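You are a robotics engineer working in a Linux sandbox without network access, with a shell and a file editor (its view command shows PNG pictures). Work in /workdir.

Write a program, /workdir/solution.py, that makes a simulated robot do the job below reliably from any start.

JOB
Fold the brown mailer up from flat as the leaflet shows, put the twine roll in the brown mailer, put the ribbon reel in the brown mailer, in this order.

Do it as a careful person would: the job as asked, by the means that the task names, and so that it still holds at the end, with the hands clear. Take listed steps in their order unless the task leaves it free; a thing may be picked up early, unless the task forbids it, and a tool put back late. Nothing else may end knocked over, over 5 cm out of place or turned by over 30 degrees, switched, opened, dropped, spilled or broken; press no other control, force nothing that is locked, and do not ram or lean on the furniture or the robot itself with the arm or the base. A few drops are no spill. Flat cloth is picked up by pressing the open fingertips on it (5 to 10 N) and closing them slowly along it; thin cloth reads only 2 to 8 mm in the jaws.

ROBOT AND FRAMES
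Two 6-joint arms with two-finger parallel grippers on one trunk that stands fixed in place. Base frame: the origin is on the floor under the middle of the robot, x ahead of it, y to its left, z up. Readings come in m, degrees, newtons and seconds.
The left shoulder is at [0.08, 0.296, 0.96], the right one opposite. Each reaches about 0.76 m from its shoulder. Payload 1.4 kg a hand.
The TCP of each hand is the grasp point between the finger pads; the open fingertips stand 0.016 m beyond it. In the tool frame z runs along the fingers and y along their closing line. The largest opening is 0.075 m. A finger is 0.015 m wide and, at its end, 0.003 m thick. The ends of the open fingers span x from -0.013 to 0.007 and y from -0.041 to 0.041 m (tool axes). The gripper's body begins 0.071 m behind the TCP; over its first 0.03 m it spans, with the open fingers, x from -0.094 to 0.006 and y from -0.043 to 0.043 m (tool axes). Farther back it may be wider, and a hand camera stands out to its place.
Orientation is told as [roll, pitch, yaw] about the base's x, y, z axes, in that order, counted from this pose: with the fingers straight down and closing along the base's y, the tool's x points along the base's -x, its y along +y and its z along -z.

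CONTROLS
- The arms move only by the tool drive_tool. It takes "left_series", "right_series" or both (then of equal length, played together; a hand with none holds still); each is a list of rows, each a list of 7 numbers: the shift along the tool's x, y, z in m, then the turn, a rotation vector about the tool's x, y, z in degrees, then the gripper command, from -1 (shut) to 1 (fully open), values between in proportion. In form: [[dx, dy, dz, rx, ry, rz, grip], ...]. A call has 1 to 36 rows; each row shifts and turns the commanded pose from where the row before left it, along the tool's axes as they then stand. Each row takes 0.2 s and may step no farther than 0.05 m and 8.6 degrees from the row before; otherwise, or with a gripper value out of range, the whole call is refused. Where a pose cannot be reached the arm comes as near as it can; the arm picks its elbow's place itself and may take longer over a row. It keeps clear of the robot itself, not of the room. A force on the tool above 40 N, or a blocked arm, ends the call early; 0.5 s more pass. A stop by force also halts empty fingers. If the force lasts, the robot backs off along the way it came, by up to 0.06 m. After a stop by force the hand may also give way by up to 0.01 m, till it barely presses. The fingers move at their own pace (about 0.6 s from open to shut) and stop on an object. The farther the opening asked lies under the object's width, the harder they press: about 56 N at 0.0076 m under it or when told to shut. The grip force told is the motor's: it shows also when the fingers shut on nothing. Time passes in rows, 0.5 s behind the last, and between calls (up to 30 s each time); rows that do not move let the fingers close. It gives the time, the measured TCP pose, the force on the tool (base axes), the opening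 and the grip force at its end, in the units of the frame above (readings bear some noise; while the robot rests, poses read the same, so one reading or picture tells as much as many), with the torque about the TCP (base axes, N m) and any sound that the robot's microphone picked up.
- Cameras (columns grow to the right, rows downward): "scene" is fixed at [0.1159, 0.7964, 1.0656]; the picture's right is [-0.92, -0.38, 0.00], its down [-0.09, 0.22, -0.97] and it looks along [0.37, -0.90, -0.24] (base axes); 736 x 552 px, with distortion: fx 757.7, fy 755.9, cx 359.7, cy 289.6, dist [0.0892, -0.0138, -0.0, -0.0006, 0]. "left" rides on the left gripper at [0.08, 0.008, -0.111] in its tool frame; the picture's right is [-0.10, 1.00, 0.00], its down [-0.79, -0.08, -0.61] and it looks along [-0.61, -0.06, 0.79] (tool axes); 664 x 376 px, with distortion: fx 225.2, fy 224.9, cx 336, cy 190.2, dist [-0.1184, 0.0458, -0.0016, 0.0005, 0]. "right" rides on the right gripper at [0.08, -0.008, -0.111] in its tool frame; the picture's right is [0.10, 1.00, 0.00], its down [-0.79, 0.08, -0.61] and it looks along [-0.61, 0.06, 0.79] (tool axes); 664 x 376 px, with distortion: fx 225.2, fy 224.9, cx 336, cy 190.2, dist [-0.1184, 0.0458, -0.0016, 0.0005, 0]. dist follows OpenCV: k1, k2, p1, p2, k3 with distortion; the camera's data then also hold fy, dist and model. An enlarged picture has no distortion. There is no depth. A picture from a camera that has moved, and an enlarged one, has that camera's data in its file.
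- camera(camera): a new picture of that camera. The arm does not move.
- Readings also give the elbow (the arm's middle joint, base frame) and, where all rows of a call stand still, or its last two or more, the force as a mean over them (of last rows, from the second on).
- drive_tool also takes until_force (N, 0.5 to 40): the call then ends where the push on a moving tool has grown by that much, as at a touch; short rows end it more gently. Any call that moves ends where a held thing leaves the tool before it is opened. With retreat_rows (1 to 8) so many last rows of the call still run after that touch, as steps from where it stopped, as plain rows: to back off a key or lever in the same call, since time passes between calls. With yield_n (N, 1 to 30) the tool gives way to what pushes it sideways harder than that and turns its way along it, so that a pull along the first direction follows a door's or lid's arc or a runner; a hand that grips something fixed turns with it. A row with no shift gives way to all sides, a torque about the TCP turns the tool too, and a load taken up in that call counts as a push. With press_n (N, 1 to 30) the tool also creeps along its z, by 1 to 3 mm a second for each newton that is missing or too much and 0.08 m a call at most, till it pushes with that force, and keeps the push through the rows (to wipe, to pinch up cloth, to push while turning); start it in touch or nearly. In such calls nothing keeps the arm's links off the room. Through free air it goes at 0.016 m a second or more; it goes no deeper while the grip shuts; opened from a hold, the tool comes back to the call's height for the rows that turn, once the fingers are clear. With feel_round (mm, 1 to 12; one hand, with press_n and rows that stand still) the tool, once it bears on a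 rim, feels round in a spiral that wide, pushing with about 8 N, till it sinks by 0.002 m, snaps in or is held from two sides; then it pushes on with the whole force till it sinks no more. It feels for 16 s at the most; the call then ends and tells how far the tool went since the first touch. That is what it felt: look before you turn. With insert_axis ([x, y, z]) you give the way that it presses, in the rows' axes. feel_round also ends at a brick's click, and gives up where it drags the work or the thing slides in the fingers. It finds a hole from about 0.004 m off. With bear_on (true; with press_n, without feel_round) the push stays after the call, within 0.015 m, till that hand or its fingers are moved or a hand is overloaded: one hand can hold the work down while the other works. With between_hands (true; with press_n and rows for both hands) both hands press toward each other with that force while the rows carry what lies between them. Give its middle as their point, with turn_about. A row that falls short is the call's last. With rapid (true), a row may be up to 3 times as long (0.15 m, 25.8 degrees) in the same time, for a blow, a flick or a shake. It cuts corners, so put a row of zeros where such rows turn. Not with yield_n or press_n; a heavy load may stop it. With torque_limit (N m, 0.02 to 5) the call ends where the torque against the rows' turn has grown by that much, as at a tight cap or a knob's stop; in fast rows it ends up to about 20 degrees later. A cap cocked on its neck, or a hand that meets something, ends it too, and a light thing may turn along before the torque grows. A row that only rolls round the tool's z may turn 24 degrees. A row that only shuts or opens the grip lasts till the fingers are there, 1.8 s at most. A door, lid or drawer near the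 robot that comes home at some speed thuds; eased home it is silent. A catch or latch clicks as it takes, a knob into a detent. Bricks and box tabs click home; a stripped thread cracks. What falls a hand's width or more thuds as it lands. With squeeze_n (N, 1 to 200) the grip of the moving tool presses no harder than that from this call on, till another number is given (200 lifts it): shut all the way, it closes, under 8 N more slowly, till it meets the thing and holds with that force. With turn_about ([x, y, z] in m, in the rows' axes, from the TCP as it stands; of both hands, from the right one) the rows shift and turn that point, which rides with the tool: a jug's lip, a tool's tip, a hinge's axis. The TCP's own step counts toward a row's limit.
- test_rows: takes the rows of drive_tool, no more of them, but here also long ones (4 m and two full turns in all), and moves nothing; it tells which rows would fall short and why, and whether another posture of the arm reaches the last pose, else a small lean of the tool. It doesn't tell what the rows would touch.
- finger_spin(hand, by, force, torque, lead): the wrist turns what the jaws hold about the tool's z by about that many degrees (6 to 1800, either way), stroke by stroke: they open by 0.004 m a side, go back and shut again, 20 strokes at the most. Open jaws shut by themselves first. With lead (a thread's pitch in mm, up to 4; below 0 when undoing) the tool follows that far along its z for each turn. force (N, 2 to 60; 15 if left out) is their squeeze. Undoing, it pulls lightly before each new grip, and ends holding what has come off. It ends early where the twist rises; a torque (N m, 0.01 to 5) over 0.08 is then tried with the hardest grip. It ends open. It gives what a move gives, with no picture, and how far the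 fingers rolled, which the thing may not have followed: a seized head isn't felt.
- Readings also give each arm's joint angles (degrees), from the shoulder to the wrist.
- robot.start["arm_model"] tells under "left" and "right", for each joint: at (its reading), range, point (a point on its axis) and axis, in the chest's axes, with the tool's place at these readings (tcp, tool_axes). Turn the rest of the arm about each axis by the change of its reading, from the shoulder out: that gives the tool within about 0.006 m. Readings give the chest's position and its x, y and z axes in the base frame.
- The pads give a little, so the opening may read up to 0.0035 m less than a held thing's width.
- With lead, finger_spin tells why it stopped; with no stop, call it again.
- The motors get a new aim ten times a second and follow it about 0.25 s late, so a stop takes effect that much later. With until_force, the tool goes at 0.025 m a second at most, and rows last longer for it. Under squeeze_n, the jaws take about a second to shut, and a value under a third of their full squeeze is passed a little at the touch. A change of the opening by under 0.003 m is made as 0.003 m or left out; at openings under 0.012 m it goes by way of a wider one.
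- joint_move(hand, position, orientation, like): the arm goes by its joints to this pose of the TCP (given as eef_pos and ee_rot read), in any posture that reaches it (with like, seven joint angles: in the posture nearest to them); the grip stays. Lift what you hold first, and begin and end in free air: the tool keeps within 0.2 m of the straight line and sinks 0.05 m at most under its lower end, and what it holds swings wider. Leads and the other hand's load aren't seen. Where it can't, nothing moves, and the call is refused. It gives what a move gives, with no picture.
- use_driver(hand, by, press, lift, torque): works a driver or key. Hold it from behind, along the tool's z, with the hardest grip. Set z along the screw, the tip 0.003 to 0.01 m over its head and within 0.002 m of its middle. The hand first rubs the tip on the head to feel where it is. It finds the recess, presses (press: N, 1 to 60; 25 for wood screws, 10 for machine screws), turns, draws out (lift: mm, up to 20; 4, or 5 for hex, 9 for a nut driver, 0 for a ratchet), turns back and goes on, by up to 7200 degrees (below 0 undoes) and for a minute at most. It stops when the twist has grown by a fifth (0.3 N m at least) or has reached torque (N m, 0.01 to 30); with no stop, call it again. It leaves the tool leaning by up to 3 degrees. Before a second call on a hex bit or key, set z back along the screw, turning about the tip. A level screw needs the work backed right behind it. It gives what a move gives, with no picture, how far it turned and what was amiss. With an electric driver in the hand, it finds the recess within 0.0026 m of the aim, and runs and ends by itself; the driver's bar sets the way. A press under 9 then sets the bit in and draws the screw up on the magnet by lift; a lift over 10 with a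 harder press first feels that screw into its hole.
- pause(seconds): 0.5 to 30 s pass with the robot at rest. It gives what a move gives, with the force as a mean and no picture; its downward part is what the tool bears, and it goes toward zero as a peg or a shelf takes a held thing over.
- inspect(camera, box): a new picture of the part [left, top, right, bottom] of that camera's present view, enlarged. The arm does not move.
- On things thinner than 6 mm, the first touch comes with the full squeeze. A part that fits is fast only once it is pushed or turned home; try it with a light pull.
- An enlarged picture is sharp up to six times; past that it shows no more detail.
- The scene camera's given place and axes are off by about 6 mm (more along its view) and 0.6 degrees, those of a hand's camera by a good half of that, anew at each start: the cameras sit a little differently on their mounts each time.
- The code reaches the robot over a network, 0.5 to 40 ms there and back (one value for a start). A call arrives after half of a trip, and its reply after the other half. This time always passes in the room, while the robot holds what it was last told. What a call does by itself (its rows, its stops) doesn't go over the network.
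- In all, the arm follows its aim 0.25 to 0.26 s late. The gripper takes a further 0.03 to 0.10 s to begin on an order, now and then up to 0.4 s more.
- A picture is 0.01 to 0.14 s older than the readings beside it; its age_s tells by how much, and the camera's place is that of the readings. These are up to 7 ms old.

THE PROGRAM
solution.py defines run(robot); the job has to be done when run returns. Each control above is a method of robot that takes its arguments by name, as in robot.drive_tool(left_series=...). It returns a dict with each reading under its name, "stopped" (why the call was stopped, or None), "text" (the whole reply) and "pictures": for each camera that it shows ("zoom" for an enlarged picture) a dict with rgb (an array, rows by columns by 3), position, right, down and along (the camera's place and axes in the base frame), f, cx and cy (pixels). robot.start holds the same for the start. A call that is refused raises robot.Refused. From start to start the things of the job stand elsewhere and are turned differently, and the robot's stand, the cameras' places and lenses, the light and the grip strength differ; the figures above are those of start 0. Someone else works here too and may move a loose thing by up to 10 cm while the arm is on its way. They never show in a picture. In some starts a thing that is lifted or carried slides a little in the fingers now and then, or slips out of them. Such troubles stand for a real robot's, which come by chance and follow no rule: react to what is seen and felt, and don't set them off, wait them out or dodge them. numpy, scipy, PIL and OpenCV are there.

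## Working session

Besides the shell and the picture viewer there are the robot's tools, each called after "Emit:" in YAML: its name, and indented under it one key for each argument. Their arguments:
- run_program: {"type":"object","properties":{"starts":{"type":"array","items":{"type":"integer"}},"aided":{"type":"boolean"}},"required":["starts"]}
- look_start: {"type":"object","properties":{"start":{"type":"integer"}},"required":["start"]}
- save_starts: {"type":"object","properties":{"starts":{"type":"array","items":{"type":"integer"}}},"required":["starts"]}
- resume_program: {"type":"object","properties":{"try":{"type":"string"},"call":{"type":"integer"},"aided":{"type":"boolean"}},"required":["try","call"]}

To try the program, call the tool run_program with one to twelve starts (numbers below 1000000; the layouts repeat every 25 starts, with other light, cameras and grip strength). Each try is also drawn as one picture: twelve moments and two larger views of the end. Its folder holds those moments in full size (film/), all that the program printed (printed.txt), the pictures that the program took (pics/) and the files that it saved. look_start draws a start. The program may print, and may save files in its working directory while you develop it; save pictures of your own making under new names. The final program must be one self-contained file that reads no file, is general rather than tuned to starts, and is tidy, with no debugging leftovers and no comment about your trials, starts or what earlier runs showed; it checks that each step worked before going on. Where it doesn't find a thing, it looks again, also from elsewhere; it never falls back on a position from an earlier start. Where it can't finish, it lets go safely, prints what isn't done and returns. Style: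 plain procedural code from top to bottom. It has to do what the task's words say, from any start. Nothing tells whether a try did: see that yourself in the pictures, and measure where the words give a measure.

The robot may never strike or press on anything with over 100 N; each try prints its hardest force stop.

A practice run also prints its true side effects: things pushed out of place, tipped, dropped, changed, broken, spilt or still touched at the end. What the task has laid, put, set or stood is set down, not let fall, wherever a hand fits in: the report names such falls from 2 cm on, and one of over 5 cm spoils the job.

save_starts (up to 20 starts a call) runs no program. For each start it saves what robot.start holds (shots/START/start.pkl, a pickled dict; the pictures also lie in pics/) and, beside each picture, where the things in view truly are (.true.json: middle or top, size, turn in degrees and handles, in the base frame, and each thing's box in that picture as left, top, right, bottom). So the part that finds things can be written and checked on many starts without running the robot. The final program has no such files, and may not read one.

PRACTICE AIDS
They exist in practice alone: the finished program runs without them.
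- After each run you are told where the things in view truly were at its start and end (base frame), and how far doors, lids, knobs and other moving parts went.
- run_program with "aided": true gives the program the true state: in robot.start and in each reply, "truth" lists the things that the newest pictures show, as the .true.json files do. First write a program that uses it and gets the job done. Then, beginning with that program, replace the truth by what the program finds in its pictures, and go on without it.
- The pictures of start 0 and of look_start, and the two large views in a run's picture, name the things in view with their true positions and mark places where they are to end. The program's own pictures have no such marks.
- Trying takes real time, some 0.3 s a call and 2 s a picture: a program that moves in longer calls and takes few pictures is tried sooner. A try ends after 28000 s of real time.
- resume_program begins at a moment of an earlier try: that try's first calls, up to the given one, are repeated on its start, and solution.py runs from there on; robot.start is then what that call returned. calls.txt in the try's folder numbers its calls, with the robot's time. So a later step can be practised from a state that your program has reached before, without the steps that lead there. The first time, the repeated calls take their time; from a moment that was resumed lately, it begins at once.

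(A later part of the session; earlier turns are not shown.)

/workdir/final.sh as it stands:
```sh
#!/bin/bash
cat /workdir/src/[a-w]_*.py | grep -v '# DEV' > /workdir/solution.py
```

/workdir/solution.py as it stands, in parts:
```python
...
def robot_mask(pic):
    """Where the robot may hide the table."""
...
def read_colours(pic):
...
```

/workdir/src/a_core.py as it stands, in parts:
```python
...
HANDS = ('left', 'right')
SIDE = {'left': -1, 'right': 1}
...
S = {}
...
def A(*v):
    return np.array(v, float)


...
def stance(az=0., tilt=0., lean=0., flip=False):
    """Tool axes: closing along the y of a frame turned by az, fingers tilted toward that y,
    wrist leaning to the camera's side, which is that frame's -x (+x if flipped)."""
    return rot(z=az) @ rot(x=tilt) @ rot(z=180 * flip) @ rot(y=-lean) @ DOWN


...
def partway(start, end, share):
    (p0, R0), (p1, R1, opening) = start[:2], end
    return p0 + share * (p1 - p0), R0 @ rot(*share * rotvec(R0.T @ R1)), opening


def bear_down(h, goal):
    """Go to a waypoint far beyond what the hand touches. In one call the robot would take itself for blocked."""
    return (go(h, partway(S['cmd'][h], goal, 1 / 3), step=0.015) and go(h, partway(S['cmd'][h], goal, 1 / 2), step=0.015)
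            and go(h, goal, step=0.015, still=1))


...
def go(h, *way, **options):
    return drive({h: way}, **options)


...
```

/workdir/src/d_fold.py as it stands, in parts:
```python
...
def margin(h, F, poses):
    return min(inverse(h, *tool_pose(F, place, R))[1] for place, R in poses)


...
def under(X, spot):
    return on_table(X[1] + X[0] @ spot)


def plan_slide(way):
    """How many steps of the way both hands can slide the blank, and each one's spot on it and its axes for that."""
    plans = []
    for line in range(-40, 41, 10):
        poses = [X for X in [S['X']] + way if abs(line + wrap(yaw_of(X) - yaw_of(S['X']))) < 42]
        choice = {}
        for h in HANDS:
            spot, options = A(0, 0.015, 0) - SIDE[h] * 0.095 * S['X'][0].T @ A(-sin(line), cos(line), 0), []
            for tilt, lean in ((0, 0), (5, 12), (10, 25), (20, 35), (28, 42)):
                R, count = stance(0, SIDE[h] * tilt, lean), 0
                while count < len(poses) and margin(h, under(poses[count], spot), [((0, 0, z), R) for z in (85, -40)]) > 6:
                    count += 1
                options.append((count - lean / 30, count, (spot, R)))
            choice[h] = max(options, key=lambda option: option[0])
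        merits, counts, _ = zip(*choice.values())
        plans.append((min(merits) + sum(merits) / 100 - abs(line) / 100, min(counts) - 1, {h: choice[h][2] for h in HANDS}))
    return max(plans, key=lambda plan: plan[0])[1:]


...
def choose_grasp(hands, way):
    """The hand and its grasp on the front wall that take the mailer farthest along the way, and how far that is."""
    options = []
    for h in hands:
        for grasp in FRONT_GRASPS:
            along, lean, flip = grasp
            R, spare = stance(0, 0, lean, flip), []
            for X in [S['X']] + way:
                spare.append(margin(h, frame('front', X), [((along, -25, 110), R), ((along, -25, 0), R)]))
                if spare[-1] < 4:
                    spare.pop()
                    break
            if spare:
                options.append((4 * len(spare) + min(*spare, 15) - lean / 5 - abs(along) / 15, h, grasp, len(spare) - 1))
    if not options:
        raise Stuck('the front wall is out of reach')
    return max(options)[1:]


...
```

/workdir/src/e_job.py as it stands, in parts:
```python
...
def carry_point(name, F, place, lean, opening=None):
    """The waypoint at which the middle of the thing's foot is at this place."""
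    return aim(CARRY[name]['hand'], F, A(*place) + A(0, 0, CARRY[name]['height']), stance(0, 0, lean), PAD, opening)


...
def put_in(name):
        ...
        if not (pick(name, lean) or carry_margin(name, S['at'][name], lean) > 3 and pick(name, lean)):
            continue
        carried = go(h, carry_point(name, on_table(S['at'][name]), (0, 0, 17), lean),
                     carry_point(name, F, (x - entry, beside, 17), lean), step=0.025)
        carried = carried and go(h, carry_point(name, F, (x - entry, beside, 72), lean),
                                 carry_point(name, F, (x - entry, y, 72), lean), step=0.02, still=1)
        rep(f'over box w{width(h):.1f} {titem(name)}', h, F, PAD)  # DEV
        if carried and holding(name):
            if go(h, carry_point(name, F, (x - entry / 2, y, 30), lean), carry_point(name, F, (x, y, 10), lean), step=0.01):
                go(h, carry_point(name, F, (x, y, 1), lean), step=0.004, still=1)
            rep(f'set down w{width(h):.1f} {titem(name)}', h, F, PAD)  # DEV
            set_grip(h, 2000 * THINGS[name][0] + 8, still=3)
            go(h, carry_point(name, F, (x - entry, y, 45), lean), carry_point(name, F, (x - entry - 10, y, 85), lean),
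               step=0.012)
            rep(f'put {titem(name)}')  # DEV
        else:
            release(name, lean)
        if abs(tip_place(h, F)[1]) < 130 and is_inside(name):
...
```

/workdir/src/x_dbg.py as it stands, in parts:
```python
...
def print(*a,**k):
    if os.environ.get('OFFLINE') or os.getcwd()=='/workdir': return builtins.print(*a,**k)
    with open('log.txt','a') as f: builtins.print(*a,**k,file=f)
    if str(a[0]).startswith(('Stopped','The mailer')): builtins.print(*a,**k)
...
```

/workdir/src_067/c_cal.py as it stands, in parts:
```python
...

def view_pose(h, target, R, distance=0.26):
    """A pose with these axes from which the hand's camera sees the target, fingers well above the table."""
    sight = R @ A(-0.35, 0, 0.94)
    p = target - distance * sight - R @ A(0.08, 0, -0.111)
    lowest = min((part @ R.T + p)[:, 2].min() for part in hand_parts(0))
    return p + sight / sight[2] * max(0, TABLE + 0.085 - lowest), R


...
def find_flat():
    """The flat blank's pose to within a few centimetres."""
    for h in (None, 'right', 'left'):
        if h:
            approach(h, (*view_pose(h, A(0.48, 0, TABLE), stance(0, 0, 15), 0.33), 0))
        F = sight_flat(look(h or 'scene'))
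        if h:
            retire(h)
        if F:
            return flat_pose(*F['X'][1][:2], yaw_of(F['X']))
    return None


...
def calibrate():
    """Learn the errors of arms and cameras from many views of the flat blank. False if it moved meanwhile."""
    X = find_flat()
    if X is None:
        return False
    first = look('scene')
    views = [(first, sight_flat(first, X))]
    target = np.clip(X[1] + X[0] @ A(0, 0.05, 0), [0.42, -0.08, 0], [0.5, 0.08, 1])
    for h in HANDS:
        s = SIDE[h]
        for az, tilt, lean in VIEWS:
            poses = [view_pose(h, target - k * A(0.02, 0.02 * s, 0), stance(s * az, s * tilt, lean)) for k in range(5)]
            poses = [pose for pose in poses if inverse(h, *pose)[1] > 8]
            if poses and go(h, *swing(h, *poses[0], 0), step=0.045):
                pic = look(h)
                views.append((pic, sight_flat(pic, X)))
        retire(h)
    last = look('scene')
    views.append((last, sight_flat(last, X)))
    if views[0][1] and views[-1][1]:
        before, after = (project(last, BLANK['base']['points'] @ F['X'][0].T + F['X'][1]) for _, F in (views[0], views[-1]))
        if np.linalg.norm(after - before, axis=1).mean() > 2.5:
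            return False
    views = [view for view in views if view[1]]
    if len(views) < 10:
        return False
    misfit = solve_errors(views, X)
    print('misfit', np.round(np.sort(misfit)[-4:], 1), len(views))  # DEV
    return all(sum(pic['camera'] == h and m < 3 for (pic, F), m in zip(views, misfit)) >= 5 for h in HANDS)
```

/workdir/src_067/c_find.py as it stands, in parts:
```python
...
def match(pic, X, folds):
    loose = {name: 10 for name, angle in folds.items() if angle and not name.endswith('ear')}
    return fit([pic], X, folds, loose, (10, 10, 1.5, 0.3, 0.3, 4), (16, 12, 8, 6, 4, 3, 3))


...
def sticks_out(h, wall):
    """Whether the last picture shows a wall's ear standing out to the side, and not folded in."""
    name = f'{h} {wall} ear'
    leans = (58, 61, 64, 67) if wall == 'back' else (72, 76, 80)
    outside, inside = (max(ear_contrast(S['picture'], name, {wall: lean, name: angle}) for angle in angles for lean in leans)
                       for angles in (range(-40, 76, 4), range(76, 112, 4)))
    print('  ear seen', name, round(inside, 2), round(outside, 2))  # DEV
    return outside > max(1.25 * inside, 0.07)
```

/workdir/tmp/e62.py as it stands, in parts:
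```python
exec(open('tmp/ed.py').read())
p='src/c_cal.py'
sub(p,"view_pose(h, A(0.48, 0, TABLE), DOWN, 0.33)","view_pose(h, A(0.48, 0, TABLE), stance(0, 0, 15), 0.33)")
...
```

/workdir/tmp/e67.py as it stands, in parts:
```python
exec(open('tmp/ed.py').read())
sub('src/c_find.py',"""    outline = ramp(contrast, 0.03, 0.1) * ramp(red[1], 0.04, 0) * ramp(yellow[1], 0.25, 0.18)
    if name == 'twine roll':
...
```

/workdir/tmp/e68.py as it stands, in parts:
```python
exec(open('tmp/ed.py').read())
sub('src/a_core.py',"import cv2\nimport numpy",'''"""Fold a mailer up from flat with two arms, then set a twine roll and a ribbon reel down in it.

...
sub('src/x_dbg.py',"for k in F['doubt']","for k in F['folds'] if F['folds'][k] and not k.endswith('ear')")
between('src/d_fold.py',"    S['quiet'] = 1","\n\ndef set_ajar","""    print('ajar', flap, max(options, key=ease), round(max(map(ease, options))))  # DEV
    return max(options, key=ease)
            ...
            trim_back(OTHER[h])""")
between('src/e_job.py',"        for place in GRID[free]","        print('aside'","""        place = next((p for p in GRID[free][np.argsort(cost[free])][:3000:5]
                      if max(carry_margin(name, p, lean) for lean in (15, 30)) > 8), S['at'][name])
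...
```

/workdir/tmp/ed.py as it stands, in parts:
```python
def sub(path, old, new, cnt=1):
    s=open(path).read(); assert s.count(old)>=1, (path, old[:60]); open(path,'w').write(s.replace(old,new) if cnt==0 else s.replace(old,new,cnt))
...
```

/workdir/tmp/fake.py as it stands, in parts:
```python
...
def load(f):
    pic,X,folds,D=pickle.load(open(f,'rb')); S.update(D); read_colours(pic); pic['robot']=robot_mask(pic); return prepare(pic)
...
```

```bash
cd /workdir; cat > tmp/e69.py <<'E'
exec(open('tmp/ed.py').read())
sub('src/a_core.py',"""    return (go(h, partway(S['cmd'][h], goal, 1 / 3), step=0.015) and go(h, partway(S['cmd'][h], goal, 1 / 2), step=0.015)
            and go(h, goal, step=0.015, still=1))""","""    return (all(go(h, partway(S['cmd'][h], goal, share), step=0.015) for share in (1 / 3, 1 / 2))
            and go(h, goal, step=0.015, still=1))""")
sub('src/c_cal.py',"def view_pose(h, target","def view_pose(target")
sub('src/c_cal.py',"*view_pose(h, A(","*view_pose(A(")
sub('src/c_cal.py',"[view_pose(h, target","[view_pose(target")
sub('src/c_cal.py',"from which the hand's camera","from which a hand's camera")
sub('src/c_cal.py',"""F['X'][1]) for _, F in (views[0], views[-1]))""","""F['X'][1])
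                         for _, F in (views[0], views[-1]))""")
sub('src/c_find.py',"""name: angle}) for angle in angles for lean in leans)""","""name: angle})
                           for angle in angles for lean in leans)""")
sub('src/d_fold.py',"""                R, count = stance(0, SIDE[h] * tilt, lean), 0
                while count < len(poses) and margin(h, under(poses[count], spot), [((0, 0, z), R) for z in (85, -40)]) > 6:
""","""                R, count = stance(0, SIDE[h] * tilt, lean), 0
                stroke = [((0, 0, 85), R), ((0, 0, -40), R)]
                while count < len(poses) and margin(h, under(poses[count], spot), stroke) > 6:
""")
sub('src/d_fold.py',"""min(counts) - 1, {h: choice[h][2] for h in HANDS}))""","""min(counts) - 1,
                      {h: choice[h][2] for h in HANDS}))""")
sub('src/d_fold.py',"""                options.append((4 * len(spare) + min(*spare, 15) - lean / 5 - abs(along) / 15, h, grasp, len(spare) - 1))""",
"""                ease = 4 * len(spare) + min(*spare, 15) - lean / 5 - abs(along) / 15
                options.append((ease, h, grasp, len(spare) - 1))""")
sub('src/e_job.py',"""carry_point(name, F, (x, y, 10), lean), step=0.01):""","""carry_point(name, F, (x, y, 10), lean),
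                  step=0.01):""")
E
python3 tmp/e69.py; ./final.sh; python3 -c "
import ast;s=open('solution.py').read();ast.parse(s);print(max(map(len,s.split('\n'))), 'DEV' in s)"; python3 tmp/fake.py "[0,13]" 2>&1 | grep -v "^  \|^ajar\|^grasp\|^slide" | cut -c1-200 | tail; cat > tmp/q6.py <<'E'
exec(open('solution.py').read())
import pickle,glob
for f in sorted(glob.glob('runs/067_start149/v0[123]5.pkl')):
    pic,X,folds,D=pickle.load(open(f,'rb')); S.update(D); read_colours(pic); pic['robot']=robot_mask(pic)
    F=match(pic,S['X'],S['folds']); print(F['hits'],round(F['share'],2),F['X'][1])
E
python3 tmp/q6.py; grep -E "SEE(15|25|35) " runs/067_start149/log.txt | cut -c1-70; rm -rf src_068; cp -r src src_068; cp solution.py tmp/final_068.py
```

```text
120 False
#0 [0.504, 0.139] 169.0 [ 0.3   0.74 -0.3   0.48] t 1724 calls 1028 cpu 9 
#13 [0.419, 0.014] -22.0 [ 0.24  0.66 -0.33  0.42] t 1723 calls 1037 cpu 10 
269 0.97 [0.43903721 0.02706515 0.73863499]
221 0.9 [0.44355974 0.02071543 0.73878003]
208 0.95 [0.43221786 0.03498254 0.73768657]
  SEE15 right [439, 27] -92 d[3,-1,-1] y0.6 269 0.97 F84 tuck15 B69 li
  SEE25 right [444, 21] -89 d[2,-2,-1] y0.1 221 0.9 F88/75 tuck20 B88 
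  SEE35 left [432, 35] -95 d[-3,-2,-2] y0.6 208 0.95 F89 tuck16 B89 li
```

Emit:
run_program:
  starts: [201,204,208,209,210,212,215,216,217,218,219,223]

```text
start 201: the program ran to its end; ended at 1087 s after 703 calls; force stops 0; side effects: none; picture: runs/068_start201/film.png
truly, at the start (base frame, m): brown mailer middle [0.451, -0.002, 0.741], turned -104.0 degrees; twine roll middle [0.454, 0.301, 0.759], turned -32.0 degrees; brown mailer inside top [0.455, -0.003, 0.743], turned -104.0 degrees; ribbon reel middle [0.453, -0.247, 0.75], turned -46.0 degrees; brown mailer left front ear middle [0.403, 0.121, 0.741], turned to -0.0 degrees (shut 90.0, open 0.0); brown mailer front wall middle [0.375, 0.017, 0.741], turned to 0.0 degrees (shut 90.0, open 0.0); brown mailer right front ear middle [0.35, -0.087, 0.741], turned to -0.0 degrees (shut 90.0, open 0.0); brown mailer right inner wall middle [0.408, -0.171, 0.741], turned to -0.0 degrees (shut 90.0, open 0.0); brown mailer right wall top middle [0.415, -0.143, 0.741], turned to -0.0 degrees (shut 90.0, open 0.0); brown mailer left outer wall middle [0.479, 0.109, 0.741], turned to -0.0 degrees (shut 90.0, open 0.0); brown mailer right outer wall middle [0.422, -0.114, 0.741], turned to -0.0 degrees (shut 90.0, open 0.0); brown mailer left wall top middle [0.487, 0.138, 0.741], turned to -0.0 degrees (shut 90.0, open 0.0); brown mailer left inner wall middle [0.494, 0.166, 0.741], turned to -0.0 degrees (shut 90.0, open 0.0); brown mailer right back ear middle [0.498, -0.125, 0.741], turned to 0.0 degrees (shut 90.0, open 0.0); brown mailer left back ear middle [0.552, 0.083, 0.741], turned to 0.0 degrees (shut 90.0, open 0.0); brown mailer back wall middle [0.526, -0.022,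 0.741], turned to -0.0 degrees (shut 90.0, open 0.0)
truly, at the end (base frame, m): brown mailer middle [0.451, 0.025, 0.742], turned -93.0 degrees; twine roll middle [0.462, 0.061, 0.762], turned -37.0 degrees; brown mailer inside top [0.455, 0.025, 0.743], turned -93.0 degrees; ribbon reel middle [0.446, -0.003, 0.753], turned -49.0 degrees; brown mailer left lid wing middle [0.509, 0.118, 0.845], turned to 0.3 degrees (shut 90.0, open 0.0); brown mailer left wall top middle [0.456, 0.11, 0.794], turned to 95.0 degrees (shut 90.0, open 0.0); brown mailer left outer wall middle [0.456, 0.113, 0.768], turned to 89.5 degrees (shut 90.0, open 0.0); brown mailer left inner wall middle [0.456, 0.106, 0.768], turned to 84.2 degrees (shut 90.0, open 0.0); brown mailer right lid wing middle [0.499, -0.074, 0.845], turned to 0.2 degrees (shut 90.0, open 0.0); brown mailer left back ear middle [0.485, 0.108, 0.767], turned to 89.4 degrees (shut 90.0, open 0.0); brown mailer right wall top middle [0.447, -0.06, 0.794], turned to 93.0 degrees (shut 90.0, open 0.0); brown mailer tuck flap middle [0.5, 0.022, 0.917], turned to 12.6 degrees (shut 90.0, open 0.0); brown mailer right outer wall middle [0.447, -0.063, 0.768], turned to 89.5 degrees (shut 90.0, open 0.0); brown mailer right inner wall middle [0.447, -0.056, 0.768], turned to 86.2 degrees (shut 90.0, open 0.0); brown mailer front wall middle [0.4, 0.028, 0.768], turned to 89.5 degrees (shut 90.0, open 0.0); brown mailer lid middle [0.504, 0.022, 0.844], turned to -0.1 degrees (shut 90.0, open 0.0)
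truly, parts that move: brown mailer left front ear turns from 90 (shut) to 0 (open) degrees: -0 at the start, -23.2 to 152.2 on the way, 89.4 at the end; brown mailer front wall turns from 90 (shut) to 0 (open) degrees: 0 at the start, 0 to 144.5 on the way, 89.5 at the end; brown mailer right front ear turns from 90 (shut) to 0 (open) degrees: -0 at the start, -23.2 to 152.6 on the way, 89.4 at the end; brown mailer right inner wall turns from 90 (shut) to 0 (open) degrees: -0 at the start, -0 to 109.8 on the way, 86.2 at the end; brown mailer right wall top turns from 90 (shut) to 0 (open) degrees: -0 at the start, -0.1 to 97.7 on the way, 93 at the end; brown mailer left outer wall turns from 90 (shut) to 0 (open) degrees: -0 at the start, -0.3 to 90.5 on the way, 89.5 at the end; brown mailer right outer wall turns from 90 (shut) to 0 (open) degrees: -0 at the start, -0.3 to 90.4 on the way, 89.5 at the end; brown mailer left wall top turns from 90 (shut) to 0 (open) degrees: -0 at the start, -0 to 99.2 on the way, 95 at the end
The mailer is folded, with the twine roll and the ribbon reel in it.

start 204: the program ran to its end; ended at 1224 s after 783 calls; force stops 0; side effects: none; picture: runs/068_start204/film.png
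truly, at the start (base frame, m): brown mailer middle [0.484, 0.028, 0.741], turned -81.0 degrees; twine roll middle [0.654, 0.236, 0.759], turned -110.0 degrees; brown mailer inside top [0.488, 0.028, 0.743], turned -81.0 degrees; ribbon reel middle [0.539, -0.249, 0.75], turned 77.0 degrees; brown mailer left front ear middle [0.392, 0.122, 0.741], turned to -0.0 degrees (shut 90.0, open 0.0); brown mailer left inner wall middle [0.458, 0.2, 0.741], turned to -0.0 degrees (shut 90.0, open 0.0); brown mailer left wall top middle [0.462, 0.171, 0.741], turned to -0.0 degrees (shut 90.0, open 0.0); brown mailer left outer wall middle [0.467, 0.142, 0.741], turned to -0.0 degrees (shut 90.0, open 0.0); brown mailer front wall middle [0.407, 0.016, 0.741], turned to 0.0 degrees (shut 90.0, open 0.0); brown mailer left back ear middle [0.544, 0.146, 0.741], turned to 0.0 degrees (shut 90.0, open 0.0); brown mailer back wall middle [0.561, 0.04, 0.741], turned to -0.0 degrees (shut 90.0, open 0.0); brown mailer left lid wing middle [0.623, 0.147, 0.741], turned to 0.0 degrees (shut 90.0, open 0.0); brown mailer right front ear middle [0.425, -0.09, 0.741], turned to -0.0 degrees (shut 90.0, open 0.0); brown mailer right outer wall middle [0.502, -0.086, 0.741], turned to -0.0 degrees (shut 90.0, open 0.0); brown mailer lid middle [0.637, 0.051, 0.741], turned to -0.0 degrees (shut 90.0, open 0.0); brown mailer right back ear middle [0.576, -0.066, 0.741], turned to 0.0 degrees (shut 90.0, open 0.0)
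truly, at the end (base frame, m): brown mailer middle [0.476, -0.005, 0.742], turned -100.0 degrees; twine roll middle [0.492, 0.029, 0.762], turned -116.0 degrees; brown mailer inside top [0.48, -0.006, 0.743], turned -100.0 degrees; ribbon reel middle [0.465, -0.027, 0.753], turned 71.0 degrees; brown mailer right lid wing middle [0.512, -0.109, 0.845], turned to 0.2 degrees (shut 90.0, open 0.0); brown mailer right wall top middle [0.462, -0.089, 0.794], turned to 93.6 degrees (shut 90.0, open 0.0); brown mailer right outer wall middle [0.461, -0.093, 0.768], turned to 89.5 degrees (shut 90.0, open 0.0); brown mailer right inner wall middle [0.462, -0.086, 0.768], turned to 85.6 degrees (shut 90.0, open 0.0); brown mailer left wall top middle [0.49, 0.079, 0.794], turned to 95.0 degrees (shut 90.0, open 0.0); brown mailer left lid wing middle [0.544, 0.081, 0.845], turned to 0.2 degrees (shut 90.0, open 0.0); brown mailer left outer wall middle [0.49, 0.082, 0.768], turned to 89.5 degrees (shut 90.0, open 0.0); brown mailer left inner wall middle [0.489, 0.075, 0.768], turned to 84.2 degrees (shut 90.0, open 0.0); brown mailer tuck flap middle [0.521, -0.013, 0.916], turned to 18.3 degrees (shut 90.0, open 0.0); brown mailer lid middle [0.528, -0.014, 0.844], turned to -0.3 degrees (shut 90.0, open 0.0); wooden tray middle [0.565, 0.545, 0.754], turned -90.0 degrees; brown mailer front wall middle [0.425, 0.003, 0.768], turned to 89.5 degrees (shut 90.0, open 0.0)
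truly, parts that move: brown mailer left front ear turns from 90 (shut) to 0 (open) degrees: -0 at the start, -32.4 to 151.6 on the way, 89.4 at the end; brown mailer left inner wall turns from 90 (shut) to 0 (open) degrees: -0 at the start, -0.1 to 112.1 on the way, 84.2 at the end; brown mailer left wall top turns from 90 (shut) to 0 (open) degrees: -0 at the start, -0 to 99 on the way, 95 at the end; brown mailer left outer wall turns from 90 (shut) to 0 (open) degrees: -0 at the start, -0.2 to 90.1 on the way, 89.5 at the end; brown mailer front wall turns from 90 (shut) to 0 (open) degrees: 0 at the start, 0 to 147.7 on the way, 89.5 at the end; brown mailer left back ear turns from 90 (shut) to 0 (open) degrees: 0 at the start, 0 to 143.9 on the way, 89.4 at the end; brown mailer back wall turns from 90 (shut) to 0 (open) degrees: -0 at the start, -0.1 to 127.5 on the way, 89.5 at the end; brown mailer left lid wing turns from 90 (shut) to 0 (open) degrees: 0 at the start, 0 to 0.3 on the way, 0.2 at the end
The mailer is folded, with the twine roll and the ribbon reel in it.

start 208: the program ran to its end; ended at 1170 s after 757 calls; force stops 0; side effects: none; picture: runs/068_start208/film.png
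truly, at the start (base frame, m): brown mailer middle [0.399, -0.01, 0.741], turned 32.0 degrees; twine roll middle [0.41, 0.329, 0.759], turned 111.0 degrees; brown mailer inside top [0.396, -0.006, 0.743], turned 32.0 degrees; ribbon reel middle [0.377, -0.287, 0.75], turned -99.0 degrees; brown mailer left front ear middle [0.347, -0.131, 0.741], turned to -0.0 degrees (shut 90.0, open 0.0); brown mailer left wall top middle [0.275, -0.086, 0.741], turned to -0.0 degrees (shut 90.0, open 0.0); brown mailer left outer wall middle [0.301, -0.07, 0.741], turned to -0.0 degrees (shut 90.0, open 0.0); brown mailer left inner wall middle [0.251, -0.101, 0.741], turned to -0.0 degrees (shut 90.0, open 0.0); brown mailer left back ear middle [0.267, -0.001, 0.741], turned to 0.0 degrees (shut 90.0, open 0.0); brown mailer front wall middle [0.439, -0.076, 0.741], turned to 0.0 degrees (shut 90.0, open 0.0); brown mailer back wall middle [0.357, 0.057, 0.741], turned to -0.0 degrees (shut 90.0, open 0.0); wooden tray middle [0.465, 0.545, 0.754], turned -90.0 degrees; brown mailer left lid wing middle [0.235, 0.072, 0.741], turned to 0.0 degrees (shut 90.0, open 0.0); brown mailer right front ear middle [0.53, -0.019, 0.741], turned to -0.0 degrees (shut 90.0, open 0.0); brown mailer lid middle [0.317, 0.122, 0.741], turned to -0.0 degrees (shut 90.0, open 0.0); brown mailer right outer wall middle [0.496, 0.05, 0.741], turned to -0.0 degrees (shut 90.0, open 0.0)
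truly, at the end (base frame, m): brown mailer middle [0.453, 0.02, 0.742], turned -96.0 degrees; twine roll middle [0.464, 0.056, 0.762], turned 99.0 degrees; brown mailer inside top [0.457, 0.02, 0.743], turned -96.0 degrees; ribbon reel middle [0.441, -0.006, 0.753], turned -104.0 degrees; brown mailer left lid wing middle [0.515, 0.111, 0.845], turned to 0.2 degrees (shut 90.0, open 0.0); brown mailer left wall top middle [0.461, 0.105, 0.794], turned to 95.0 degrees (shut 90.0, open 0.0); brown mailer right lid wing middle [0.495, -0.081, 0.845], turned to -0.3 degrees (shut 90.0, open 0.0); brown mailer left outer wall middle [0.462, 0.108, 0.768], turned to 89.5 degrees (shut 90.0, open 0.0); brown mailer left inner wall middle [0.461, 0.101, 0.768], turned to 84.2 degrees (shut 90.0, open 0.0); wooden tray middle [0.465, 0.545, 0.754], turned -90.0 degrees; brown mailer right wall top middle [0.444, -0.064, 0.794], turned to 93.3 degrees (shut 90.0, open 0.0); brown mailer left back ear middle [0.491, 0.102, 0.767], turned to 89.4 degrees (shut 90.0, open 0.0); brown mailer right outer wall middle [0.444, -0.068, 0.768], turned to 89.5 degrees (shut 90.0, open 0.0); brown mailer right inner wall middle [0.444, -0.061, 0.768], turned to 85.9 degrees (shut 90.0, open 0.0); brown mailer tuck flap middle [0.499, 0.016, 0.916], turned to 16.0 degrees (shut 90.0, open 0.0); brown mailer front wall middle [0.401, 0.026, 0.768], turned to 89.7 degrees (shut 90.0, open 0.0)
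truly, parts that move: brown mailer left front ear turns from 90 (shut) to 0 (open) degrees: -0 at the start, -26.3 to 157.1 on the way, 89.4 at the end; brown mailer left wall top turns from 90 (shut) to 0 (open) degrees: -0 at the start, -0.5 to 98.8 on the way, 95 at the end; brown mailer left outer wall turns from 90 (shut) to 0 (open) degrees: -0 at the start, -0.3 to 90.5 on the way, 89.5 at the end; brown mailer left inner wall turns from 90 (shut) to 0 (open) degrees: -0 at the start, -0.2 to 107.4 on the way, 84.2 at the end; brown mailer left back ear turns from 90 (shut) to 0 (open) degrees: 0 at the start, 0 to 144.8 on the way, 89.4 at the end; brown mailer front wall turns from 90 (shut) to 0 (open) degrees: 0 at the start, 0 to 145.7 on the way, 89.7 at the end; brown mailer back wall turns from 90 (shut) to 0 (open) degrees: -0 at the start, -0.1 to 126.1 on the way, 89.6 at the end; brown mailer left lid wing turns from 90 (shut) to 0 (open) degrees: 0 at the start, 0 to 0.3 on the way, 0.2 at the end
The mailer is folded, with the twine roll and the ribbon reel in it.

start 209: the program ran to its end; ended at 1128 s after 715 calls; force stops 0; side effects: none; picture: runs/068_start209/film.png
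truly, at the start (base frame, m): brown mailer middle [0.409, 0.026, 0.741], turned -8.0 degrees; twine roll middle [0.496, 0.342, 0.759], turned -33.0 degrees; brown mailer inside top [0.409, 0.03, 0.743], turned -8.0 degrees; ribbon reel middle [0.649, -0.199, 0.75], turned -120.0 degrees; wooden tray middle [0.465, 0.595, 0.754], turned -90.0 degrees; brown mailer tuck flap middle [0.441, 0.251, 0.741], turned to -0.0 degrees (shut 90.0, open 0.0); brown mailer left lid wing middle [0.335, 0.193, 0.741], turned to 0.0 degrees (shut 90.0, open 0.0); brown mailer lid middle [0.43, 0.179, 0.741], turned to -0.0 degrees (shut 90.0, open 0.0)
truly, at the end (base frame, m): brown mailer middle [0.472, 0.018, 0.741], turned -91.0 degrees; twine roll middle [0.479, 0.056, 0.762], turned -35.0 degrees; brown mailer inside top [0.476, 0.018, 0.743], turned -91.0 degrees; ribbon reel middle [0.468, -0.007, 0.753], turned -120.0 degrees; brown mailer left lid wing middle [0.526, 0.113, 0.845], turned to 0.1 degrees (shut 90.0, open 0.0); brown mailer left wall top middle [0.473, 0.103, 0.794], turned to 94.9 degrees (shut 90.0, open 0.0); brown mailer left outer wall middle [0.474, 0.107, 0.768], turned to 89.5 degrees (shut 90.0, open 0.0); brown mailer left inner wall middle [0.473, 0.1, 0.768], turned to 84.3 degrees (shut 90.0, open 0.0); brown mailer right lid wing middle [0.523, -0.079, 0.845], turned to -0.6 degrees (shut 90.0, open 0.0); brown mailer right wall top middle [0.471, -0.067, 0.794], turned to 93.4 degrees (shut 90.0, open 0.0); brown mailer left back ear middle [0.503, 0.103, 0.767], turned to 89.4 degrees (shut 90.0, open 0.0); brown mailer right outer wall middle [0.471, -0.07, 0.768], turned to 89.5 degrees (shut 90.0, open 0.0); brown mailer right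 inner wall middle [0.471, -0.063, 0.768], turned to 85.8 degrees (shut 90.0, open 0.0); wooden tray middle [0.465, 0.595, 0.754], turned -90.0 degrees; brown mailer tuck flap middle [0.52, 0.017, 0.917], turned to 12.8 degrees (shut 90.0, open 0.0); brown mailer front wall middle [0.42, 0.019, 0.768], turned to 89.4 degrees (shut 90.0, open 0.0)
truly, parts that move: brown mailer tuck flap turns from 90 (shut) to 0 (open) degrees: -0 at the start, -0 to 39.3 on the way, 12.8 at the end; brown mailer left lid wing turns from 90 (shut) to 0 (open) degrees: 0 at the start, 0 to 0.2 on the way, 0.1 at the end; brown mailer lid turns from 90 (shut) to 0 (open) degrees: -0 at the start, -13.5 to 11.7 on the way, -0.9 at the end; brown mailer left back ear turns from 90 (shut) to 0 (open) degrees: 0 at the start, 0 to 144.2 on the way, 89.4 at the end; brown mailer back wall turns from 90 (shut) to 0 (open) degrees: -0 at the start, -0.1 to 128 on the way, 90 at the end; brown mailer right lid wing turns from 90 (shut) to 0 (open) degrees: 0 at the start, -0.7 to 0.3 on the way, -0.6 at the end; brown mailer left outer wall turns from 90 (shut) to 0 (open) degrees: -0 at the start, -0.3 to 90.4 on the way, 89.5 at the end; brown mailer left wall top turns from 90 (shut) to 0 (open) degrees: -0 at the start, -0.5 to 99 on the way, 94.9 at the end
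The mailer is folded, with the twine roll and the ribbon reel in it.

start 210: the program ran to its end; ended at 1247 s after 801 calls; force stops 1, the hardest at 40 N; side effects: none; picture: runs/068_start210/film.png
truly, at the start (base frame, m): brown mailer middle [0.405, 0.015, 0.741], turned -76.0 degrees; twine roll middle [0.451, 0.285, 0.759], turned -15.0 degrees; brown mailer inside top [0.409, 0.016, 0.743], turned -76.0 degrees; ribbon reel middle [0.593, -0.148, 0.75], turned -171.0 degrees; wooden tray middle [0.465, 0.545, 0.754], turned -90.0 degrees; brown mailer right inner wall middle [0.446, -0.154, 0.741], turned to -0.0 degrees (shut 90.0, open 0.0); brown mailer left inner wall middle [0.364, 0.184, 0.741], turned to -0.0 degrees (shut 90.0, open 0.0); brown mailer right wall top middle [0.439, -0.125, 0.741], turned to -0.0 degrees (shut 90.0, open 0.0); brown mailer right front ear middle [0.356, -0.107, 0.741], turned to -0.0 degrees (shut 90.0, open 0.0); brown mailer left wall top middle [0.371, 0.156, 0.741], turned to -0.0 degrees (shut 90.0, open 0.0)
truly, at the end (base frame, m): brown mailer middle [0.453, 0.02, 0.742], turned -94.0 degrees; twine roll middle [0.463, 0.054, 0.762], turned -19.0 degrees; brown mailer inside top [0.457, 0.02, 0.743], turned -94.0 degrees; ribbon reel middle [0.443, -0.006, 0.753], turned -175.0 degrees; brown mailer left lid wing middle [0.512, 0.112, 0.845], turned to 0.3 degrees (shut 90.0, open 0.0); brown mailer left wall top middle [0.459, 0.105, 0.794], turned to 95.0 degrees (shut 90.0, open 0.0); brown mailer left outer wall middle [0.459, 0.108, 0.768], turned to 89.5 degrees (shut 90.0, open 0.0); brown mailer right lid wing middle [0.5, -0.079, 0.845], turned to 0.2 degrees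 (shut 90.0, open 0.0); brown mailer left inner wall middle [0.459, 0.101, 0.768], turned to 84.2 degrees (shut 90.0, open 0.0); wooden tray middle [0.465, 0.545, 0.754], turned -90.0 degrees; brown mailer right wall top middle [0.448, -0.065, 0.794], turned to 93.0 degrees (shut 90.0, open 0.0); brown mailer right outer wall middle [0.448, -0.068, 0.768], turned to 89.5 degrees (shut 90.0, open 0.0); brown mailer right inner wall middle [0.448, -0.061, 0.768], turned to 86.2 degrees (shut 90.0, open 0.0); brown mailer tuck flap middle [0.501, 0.017, 0.917], turned to 14.0 degrees (shut 90.0, open 0.0); brown mailer front wall middle [0.402, 0.023, 0.768], turned to 89.4 degrees (shut 90.0, open 0.0); brown mailer lid middle [0.506, 0.017, 0.844], turned to -0.0 degrees (shut 90.0, open 0.0)
truly, parts that move: brown mailer right inner wall turns from 90 (shut) to 0 (open) degrees: -0 at the start, -0.1 to 109.1 on the way, 86.2 at the end; brown mailer left inner wall turns from 90 (shut) to 0 (open) degrees: -0 at the start, -0.1 to 109.9 on the way, 84.2 at the end; brown mailer right wall top turns from 90 (shut) to 0 (open) degrees: -0 at the start, -0.1 to 98.2 on the way, 93 at the end; brown mailer right front ear turns from 90 (shut) to 0 (open) degrees: -0 at the start, -22.5 to 155.1 on the way, 89.4 at the end; brown mailer left wall top turns from 90 (shut) to 0 (open) degrees: -0 at the start, -0 to 100.1 on the way, 95 at the end; brown mailer left outer wall turns from 90 (shut) to 0 (open) degrees: -0 at the start, -0.2 to 90.5 on the way, 89.5 at the end; brown mailer left back ear turns from 90 (shut) to 0 (open) degrees: 0 at the start, 0 to 146.3 on the way, 89.4 at the end; brown mailer left front ear turns from 90 (shut) to 0 (open) degrees: -0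 at the start, -22.5 to 153.3 on the way, 89.4 at the end
The mailer is folded, with the twine roll and the ribbon reel in it.

start 212: the program ran to its end; ended at 1127 s after 740 calls; force stops 0; side effects: none; picture: runs/068_start212/film.png
truly, at the start (base frame, m): brown mailer middle [0.514, 0.12, 0.741], turned 52.0 degrees; twine roll middle [0.568, 0.309, 0.759], turned -20.0 degrees; brown mailer inside top [0.511, 0.123, 0.743], turned 52.0 degrees; ribbon reel middle [0.563, -0.144, 0.75], turned 29.0 degrees; brown mailer tuck flap middle [0.334, 0.259, 0.741], turned to -0.0 degrees (shut 90.0, open 0.0); brown mailer right lid wing middle [0.45, 0.291, 0.741], turned to 0.0 degrees (shut 90.0, open 0.0); wooden tray middle [0.515, 0.595, 0.754], turned -90.0 degrees; brown mailer lid middle [0.392, 0.215, 0.741], turned to -0.0 degrees (shut 90.0, open 0.0)
truly, at the end (base frame, m): brown mailer middle [0.455, 0.001, 0.742], turned -98.0 degrees; twine roll middle [0.466, 0.035, 0.762], turned -25.0 degrees; brown mailer inside top [0.459, 0.001, 0.743], turned -98.0 degrees; ribbon reel middle [0.445, -0.024, 0.753], turned 23.0 degrees; brown mailer right lid wing middle [0.493, -0.102, 0.845], turned to 0.1 degrees (shut 90.0, open 0.0); brown mailer right wall top middle [0.442, -0.083, 0.794], turned to 93.7 degrees (shut 90.0, open 0.0); brown mailer left wall top middle [0.467, 0.085, 0.794], turned to 95.0 degrees (shut 90.0, open 0.0); brown mailer left lid wing middle [0.521, 0.089, 0.845], turned to 0.3 degrees (shut 90.0, open 0.0); brown mailer right outer wall middle [0.442, -0.086, 0.768], turned to 89.5 degrees (shut 90.0, open 0.0); brown mailer left outer wall middle [0.468, 0.089, 0.768], turned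 to 89.5 degrees (shut 90.0, open 0.0); brown mailer right inner wall middle [0.443, -0.079, 0.768], turned to 85.5 degrees (shut 90.0, open 0.0); brown mailer left inner wall middle [0.467, 0.082, 0.768], turned to 84.2 degrees (shut 90.0, open 0.0); brown mailer right back ear middle [0.471, -0.087, 0.767], turned to 89.4 degrees (shut 90.0, open 0.0); brown mailer tuck flap middle [0.501, -0.006, 0.916], turned to 18.4 degrees (shut 90.0, open 0.0); brown mailer front wall middle [0.404, 0.009, 0.768], turned to 89.5 degrees (shut 90.0, open 0.0); brown mailer lid middle [0.507, -0.007, 0.844], turned to -0.2 degrees (shut 90.0, open 0.0)
truly, parts that move: brown mailer tuck flap turns from 90 (shut) to 0 (open) degrees: -0 at the start, -0 to 47.3 on the way, 18.4 at the end; brown mailer right lid wing turns from 90 (shut) to 0 (open) degrees: 0 at the start, 0 to 0.4 on the way, 0.1 at the end; brown mailer lid turns from 90 (shut) to 0 (open) degrees: -0 at the start, -7.8 to 12 on the way, -0.2 at the end; brown mailer left lid wing turns from 90 (shut) to 0 (open) degrees: 0 at the start, 0 to 0.6 on the way, 0.3 at the end; brown mailer back wall turns from 90 (shut) to 0 (open) degrees: -0 at the start, -0.1 to 127.4 on the way, 89.4 at the end; brown mailer right back ear turns from 90 (shut) to 0 (open) degrees: 0 at the start, 0 to 141.1 on the way, 89.4 at the end; brown mailer left back ear turns from 90 (shut) to 0 (open) degrees: 0 at the start, 0 to 151.8 on the way, 89.4 at the end; brown mailer right outer wall turns from 90 (shut) to 0 (open) degrees: -0 at the start, -0.3 to 90.4 on the way, 89.5 at the end
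The mailer is folded, with the twine roll and the ribbon reel in it.

start 215: the program ran to its end; ended at 352 s after 261 calls; force stops 0; side effects: none; picture: runs/068_start215/film.png
truly, at the start (base frame, m): brown mailer middle [0.435, -0.091, 0.741], turned -114.0 degrees; twine roll middle [0.579, 0.197, 0.759], turned -14.0 degrees; brown mailer inside top [0.438, -0.093, 0.743], turned -114.0 degrees; ribbon reel middle [0.467, -0.339, 0.75], turned 168.0 degrees; wooden tray middle [0.465, 0.495, 0.754], turned -90.0 degrees; brown mailer right inner wall middle [0.363, -0.249, 0.741], turned to -0.0 degrees (shut 90.0, open 0.0); brown mailer right wall top middle [0.375, -0.223, 0.741], turned to -0.0 degrees (shut 90.0, open 0.0); brown mailer right outer wall middle [0.387, -0.196, 0.741], turned to -0.0 degrees (shut 90.0, open 0.0); brown mailer right back ear middle [0.46, -0.22, 0.741], turned to 0.0 degrees (shut 90.0, open 0.0)
truly, at the end (base frame, m): brown mailer middle [0.405, -0.023, 0.742], turned -175.0 degrees; twine roll middle [0.579, 0.197, 0.759], turned -14.0 degrees; brown mailer inside top [0.406, -0.027, 0.743], turned -175.0 degrees; ribbon reel middle [0.604, -0.332, 0.75], turned 169.0 degrees; brown mailer tuck flap middle [0.427, -0.249, 0.742], turned to -0.0 degrees (shut 90.0, open 0.0); brown mailer right lid wing middle [0.324, -0.187, 0.742], turned to 0.4 degrees (shut 90.0, open 0.0); brown mailer lid middle [0.42, -0.177, 0.742], turned to 0.1 degrees (shut 90.0, open 0.0); wooden tray middle [0.465, 0.495, 0.754], turned -90.0 degrees; brown mailer right back ear middle [0.306, -0.11, 0.742], turned to 0.5 degrees (shut 90.0, open 0.0); brown mailer back wall middle [0.413, -0.101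, 0.742], turned to -0.1 degrees (shut 90.0, open 0.0); brown mailer left lid wing middle [0.516, -0.169, 0.742], turned to 0.8 degrees (shut 90.0, open 0.0); brown mailer front wall middle [0.398, 0.054, 0.742], turned to 0.0 degrees (shut 90.0, open 0.0); brown mailer right front ear middle [0.291, 0.043, 0.742], turned to 0.4 degrees (shut 90.0, open 0.0); brown mailer right outer wall middle [0.291, -0.034, 0.742], turned to 0.1 degrees (shut 90.0, open 0.0); brown mailer right wall top middle [0.261, -0.037, 0.742], turned to -0.0 degrees (shut 90.0, open 0.0); brown mailer left back ear middle [0.519, -0.089, 0.742], turned to 1.2 degrees (shut 90.0, open 0.0)
truly, parts that move: brown mailer right inner wall turns from 90 (shut) to 0 (open) degrees: -0 at the start, -0 to -0 on the way, -0 at the end; brown mailer right wall top turns from 90 (shut) to 0 (open) degrees: -0 at the start, -0 to -0 on the way, -0 at the end; brown mailer right outer wall turns from 90 (shut) to 0 (open) degrees: -0 at the start, -0 to 0.1 on the way, 0.1 at the end; brown mailer right back ear turns from 90 (shut) to 0 (open) degrees: 0 at the start, 0 to 0.5 on the way, 0.5 at the end; brown mailer left front ear turns from 90 (shut) to 0 (open) degrees: -0 at the start, -0 to 0.3 on the way, 0.2 at the end; brown mailer left inner wall turns from 90 (shut) to 0 (open) degrees: -0 at the start, -0 to -0 on the way, -0 at the end; brown mailer left wall top turns from 90 (shut) to 0 (open) degrees: -0 at the start, -0 to -0 on the way, -0 at the end; brown mailer left outer wall turns from 90 (shut) to 0 (open) degrees: -0 at the start, -0 to 0.3 on the way, 0.1 at the end
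Stopped, because the mailer could not be slid to where both hands reach it. Not done: fold the mailer, put the twine roll in the mailer, put the ribbon reel in the mailer.

start 216: the program ran to its end; ended at 1147 s after 729 calls; force stops 0; side effects: none; picture: runs/068_start216/film.png
truly, at the start (base frame, m): brown mailer middle [0.416, 0.137, 0.741], turned 29.0 degrees; twine roll middle [0.385, 0.407, 0.759], turned 68.0 degrees; brown mailer inside top [0.414, 0.14, 0.743], turned 29.0 degrees; ribbon reel middle [0.467, -0.243, 0.75], turned -133.0 degrees; brown mailer tuck flap middle [0.305, 0.335, 0.741], turned to -0.0 degrees (shut 90.0, open 0.0); brown mailer lid middle [0.34, 0.271, 0.741], turned to -0.0 degrees (shut 90.0, open 0.0); brown mailer right lid wing middle [0.424, 0.319, 0.741], turned to 0.0 degrees (shut 90.0, open 0.0); brown mailer left inner wall middle [0.264, 0.052, 0.741], turned to -0.0 degrees (shut 90.0, open 0.0); brown mailer left front ear middle [0.359, 0.017, 0.741], turned to -0.0 degrees (shut 90.0, open 0.0); brown mailer left wall top middle [0.289, 0.066, 0.741], turned to -0.0 degrees (shut 90.0, open 0.0); brown mailer back wall middle [0.377, 0.205, 0.741], turned to -0.0 degrees (shut 90.0, open 0.0); brown mailer left lid wing middle [0.256, 0.225, 0.741], turned to 0.0 degrees (shut 90.0, open 0.0); brown mailer left outer wall middle [0.315, 0.08, 0.741], turned to -0.0 degrees (shut 90.0, open 0.0); brown mailer right back ear middle [0.472, 0.256, 0.741], turned to 0.0 degrees (shut 90.0, open 0.0); brown mailer left back ear middle [0.285, 0.151, 0.741], turned to 0.0 degrees (shut 90.0, open 0.0); brown mailer front wall middle [0.454, 0.069, 0.741], turned to 0.0 degrees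 (shut 90.0, open 0.0)
truly, at the end (base frame, m): brown mailer middle [0.455, 0.015, 0.741], turned -94.0 degrees; twine roll middle [0.464, 0.05, 0.762], turned 63.0 degrees; brown mailer inside top [0.459, 0.015, 0.743], turned -94.0 degrees; ribbon reel middle [0.45, -0.014, 0.753], turned -138.0 degrees; brown mailer left lid wing middle [0.515, 0.107, 0.845], turned to 0.4 degrees (shut 90.0, open 0.0); brown mailer left wall top middle [0.462, 0.1, 0.794], turned to 94.7 degrees (shut 90.0, open 0.0); brown mailer right lid wing middle [0.501, -0.085, 0.845], turned to -0.5 degrees (shut 90.0, open 0.0); brown mailer left outer wall middle [0.462, 0.103, 0.768], turned to 89.5 degrees (shut 90.0, open 0.0); brown mailer left inner wall middle [0.461, 0.096, 0.768], turned to 84.5 degrees (shut 90.0, open 0.0); brown mailer right wall top middle [0.449, -0.07, 0.794], turned to 93.4 degrees (shut 90.0, open 0.0); brown mailer right outer wall middle [0.449, -0.073, 0.768], turned to 89.5 degrees (shut 90.0, open 0.0); brown mailer right inner wall middle [0.45, -0.066, 0.768], turned to 85.8 degrees (shut 90.0, open 0.0); brown mailer tuck flap middle [0.501, 0.012, 0.916], turned to 18.6 degrees (shut 90.0, open 0.0); wooden tray middle [0.465, 0.595, 0.754], turned -90.0 degrees; brown mailer front wall middle [0.404, 0.019, 0.768], turned to 89.5 degrees (shut 90.0, open 0.0); brown mailer lid middle [0.508, 0.011, 0.844], turned to -0.1 degrees (shut 90.0, open 0.0)
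truly, parts that move: brown mailer tuck flap turns from 90 (shut) to 0 (open) degrees: -0 at the start, -0 to 44.8 on the way, 18.6 at the end; brown mailer lid turns from 90 (shut) to 0 (open) degrees: -0 at the start, -10.5 to 12.1 on the way, -0.1 at the end; brown mailer right lid wing turns from 90 (shut) to 0 (open) degrees: 0 at the start, -0.8 to 0.6 on the way, -0.5 at the end; brown mailer left inner wall turns from 90 (shut) to 0 (open) degrees: -0 at the start, -0 to 110.5 on the way, 84.5 at the end; brown mailer left front ear turns from 90 (shut) to 0 (open) degrees: -0 at the start, -23.7 to 151.2 on the way, 89.4 at the end; brown mailer left wall top turns from 90 (shut) to 0 (open) degrees: -0 at the start, -0.4 to 98.9 on the way, 94.7 at the end; brown mailer back wall turns from 90 (shut) to 0 (open) degrees: -0 at the start, -0.2 to 128.2 on the way, 89.5 at the end; brown mailer left lid wing turns from 90 (shut) to 0 (open) degrees: 0 at the start, 0 to 0.7 on the way, 0.4 at the end
The mailer is folded, with the twine roll and the ribbon reel in it.

start 217: the program ran to its end; ended at 1148 s after 738 calls; force stops 0; side effects: none; picture: runs/068_start217/film.png
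truly, at the start (base frame, m): brown mailer middle [0.495, 0.081, 0.741], turned -3.0 degrees; twine roll middle [0.436, 0.431, 0.759], turned -49.0 degrees; brown mailer inside top [0.495, 0.085, 0.743], turned -3.0 degrees; ribbon reel middle [0.555, -0.203, 0.75], turned 149.0 degrees; wooden tray middle [0.465, 0.645, 0.754], turned -90.0 degrees; brown mailer tuck flap middle [0.508, 0.308, 0.741], turned to -0.0 degrees (shut 90.0, open 0.0); brown mailer left lid wing middle [0.408, 0.242, 0.741], turned to 0.0 degrees (shut 90.0, open 0.0)
truly, at the end (base frame, m): brown mailer middle [0.461, 0.031, 0.741], turned -86.0 degrees; twine roll middle [0.469, 0.068, 0.762], turned -43.0 degrees; brown mailer inside top [0.465, 0.031, 0.743], turned -86.0 degrees; ribbon reel middle [0.452, 0.007, 0.753], turned 157.0 degrees; brown mailer left lid wing middle [0.505, 0.13, 0.845], turned to 0.2 degrees (shut 90.0, open 0.0); brown mailer left wall top middle [0.455, 0.116, 0.794], turned to 94.9 degrees (shut 90.0, open 0.0); brown mailer left outer wall middle [0.455, 0.119, 0.768], turned to 89.5 degrees (shut 90.0, open 0.0); brown mailer left inner wall middle [0.455, 0.112, 0.768], turned to 84.3 degrees (shut 90.0, open 0.0); brown mailer right lid wing middle [0.519, -0.061, 0.845], turned to -0.6 degrees (shut 90.0, open 0.0); brown mailer right wall top middle [0.467, -0.054, 0.794], turned to 92.2 degrees (shut 90.0, open 0.0); brown mailer tuck flap middle [0.505, 0.034, 0.916], turned to 17.2 degrees (shut 90.0, open 0.0); brown mailer right outer wall middle [0.468, -0.058, 0.768], turned to 89.5 degrees (shut 90.0, open 0.0); brown mailer right inner wall middle [0.467, -0.05, 0.769], turned to 87.0 degrees (shut 90.0, open 0.0); brown mailer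 lid middle [0.512, 0.034, 0.844], turned to 0.5 degrees (shut 90.0, open 0.0); brown mailer front wall middle [0.41, 0.027, 0.768], turned to 89.4 degrees (shut 90.0, open 0.0); wooden tray middle [0.465, 0.645, 0.754], turned -90.0 degrees
truly, parts that move: brown mailer tuck flap turns from 90 (shut) to 0 (open) degrees: -0 at the start, -0 to 24.5 on the way, 17.2 at the end; brown mailer left lid wing turns from 90 (shut) to 0 (open) degrees: 0 at the start, 0 to 0.4 on the way, 0.2 at the end; brown mailer left back ear turns from 90 (shut) to 0 (open) degrees: 0 at the start, 0 to 141.2 on the way, 89.4 at the end; brown mailer lid turns from 90 (shut) to 0 (open) degrees: -0 at the start, -8.9 to 12.1 on the way, 0.5 at the end; brown mailer back wall turns from 90 (shut) to 0 (open) degrees: -0 at the start, -0.1 to 127.2 on the way, 90.1 at the end; brown mailer left inner wall turns from 90 (shut) to 0 (open) degrees: -0 at the start, -0 to 110.3 on the way, 84.3 at the end; brown mailer left wall top turns from 90 (shut) to 0 (open) degrees: -0 at the start, -0.6 to 98.7 on the way, 94.9 at the end; brown mailer left outer wall turns from 90 (shut) to 0 (open) degrees: -0 at the start, -0.3 to 90.5 on the way, 89.5 at the end
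The mailer is folded, with the twine roll and the ribbon reel in it.

start 218: the program ran to its end; ended at 1075 s after 698 calls; force stops 0; side effects: none; picture: runs/068_start218/film.png
truly, at the start (base frame, m): brown mailer middle [0.485, 0.187, 0.741], turned 157.0 degrees; twine roll middle [0.508, 0.414, 0.759], turned 128.0 degrees; brown mailer inside top [0.483, 0.183, 0.743], turned 157.0 degrees; ribbon reel middle [0.504, -0.103, 0.75], turned -80.0 degrees; wooden tray middle [0.465, 0.645, 0.754], turned -90.0 degrees; brown mailer right front ear middle [0.415, 0.299, 0.741], turned to -0.0 degrees (shut 90.0, open 0.0); brown mailer right inner wall middle [0.324, 0.254, 0.741], turned to -0.0 degrees (shut 90.0, open 0.0); brown mailer tuck flap middle [0.397, -0.022, 0.741], turned to -0.0 degrees (shut 90.0, open 0.0); brown mailer right wall top middle [0.351, 0.243, 0.741], turned to -0.0 degrees (shut 90.0, open 0.0)
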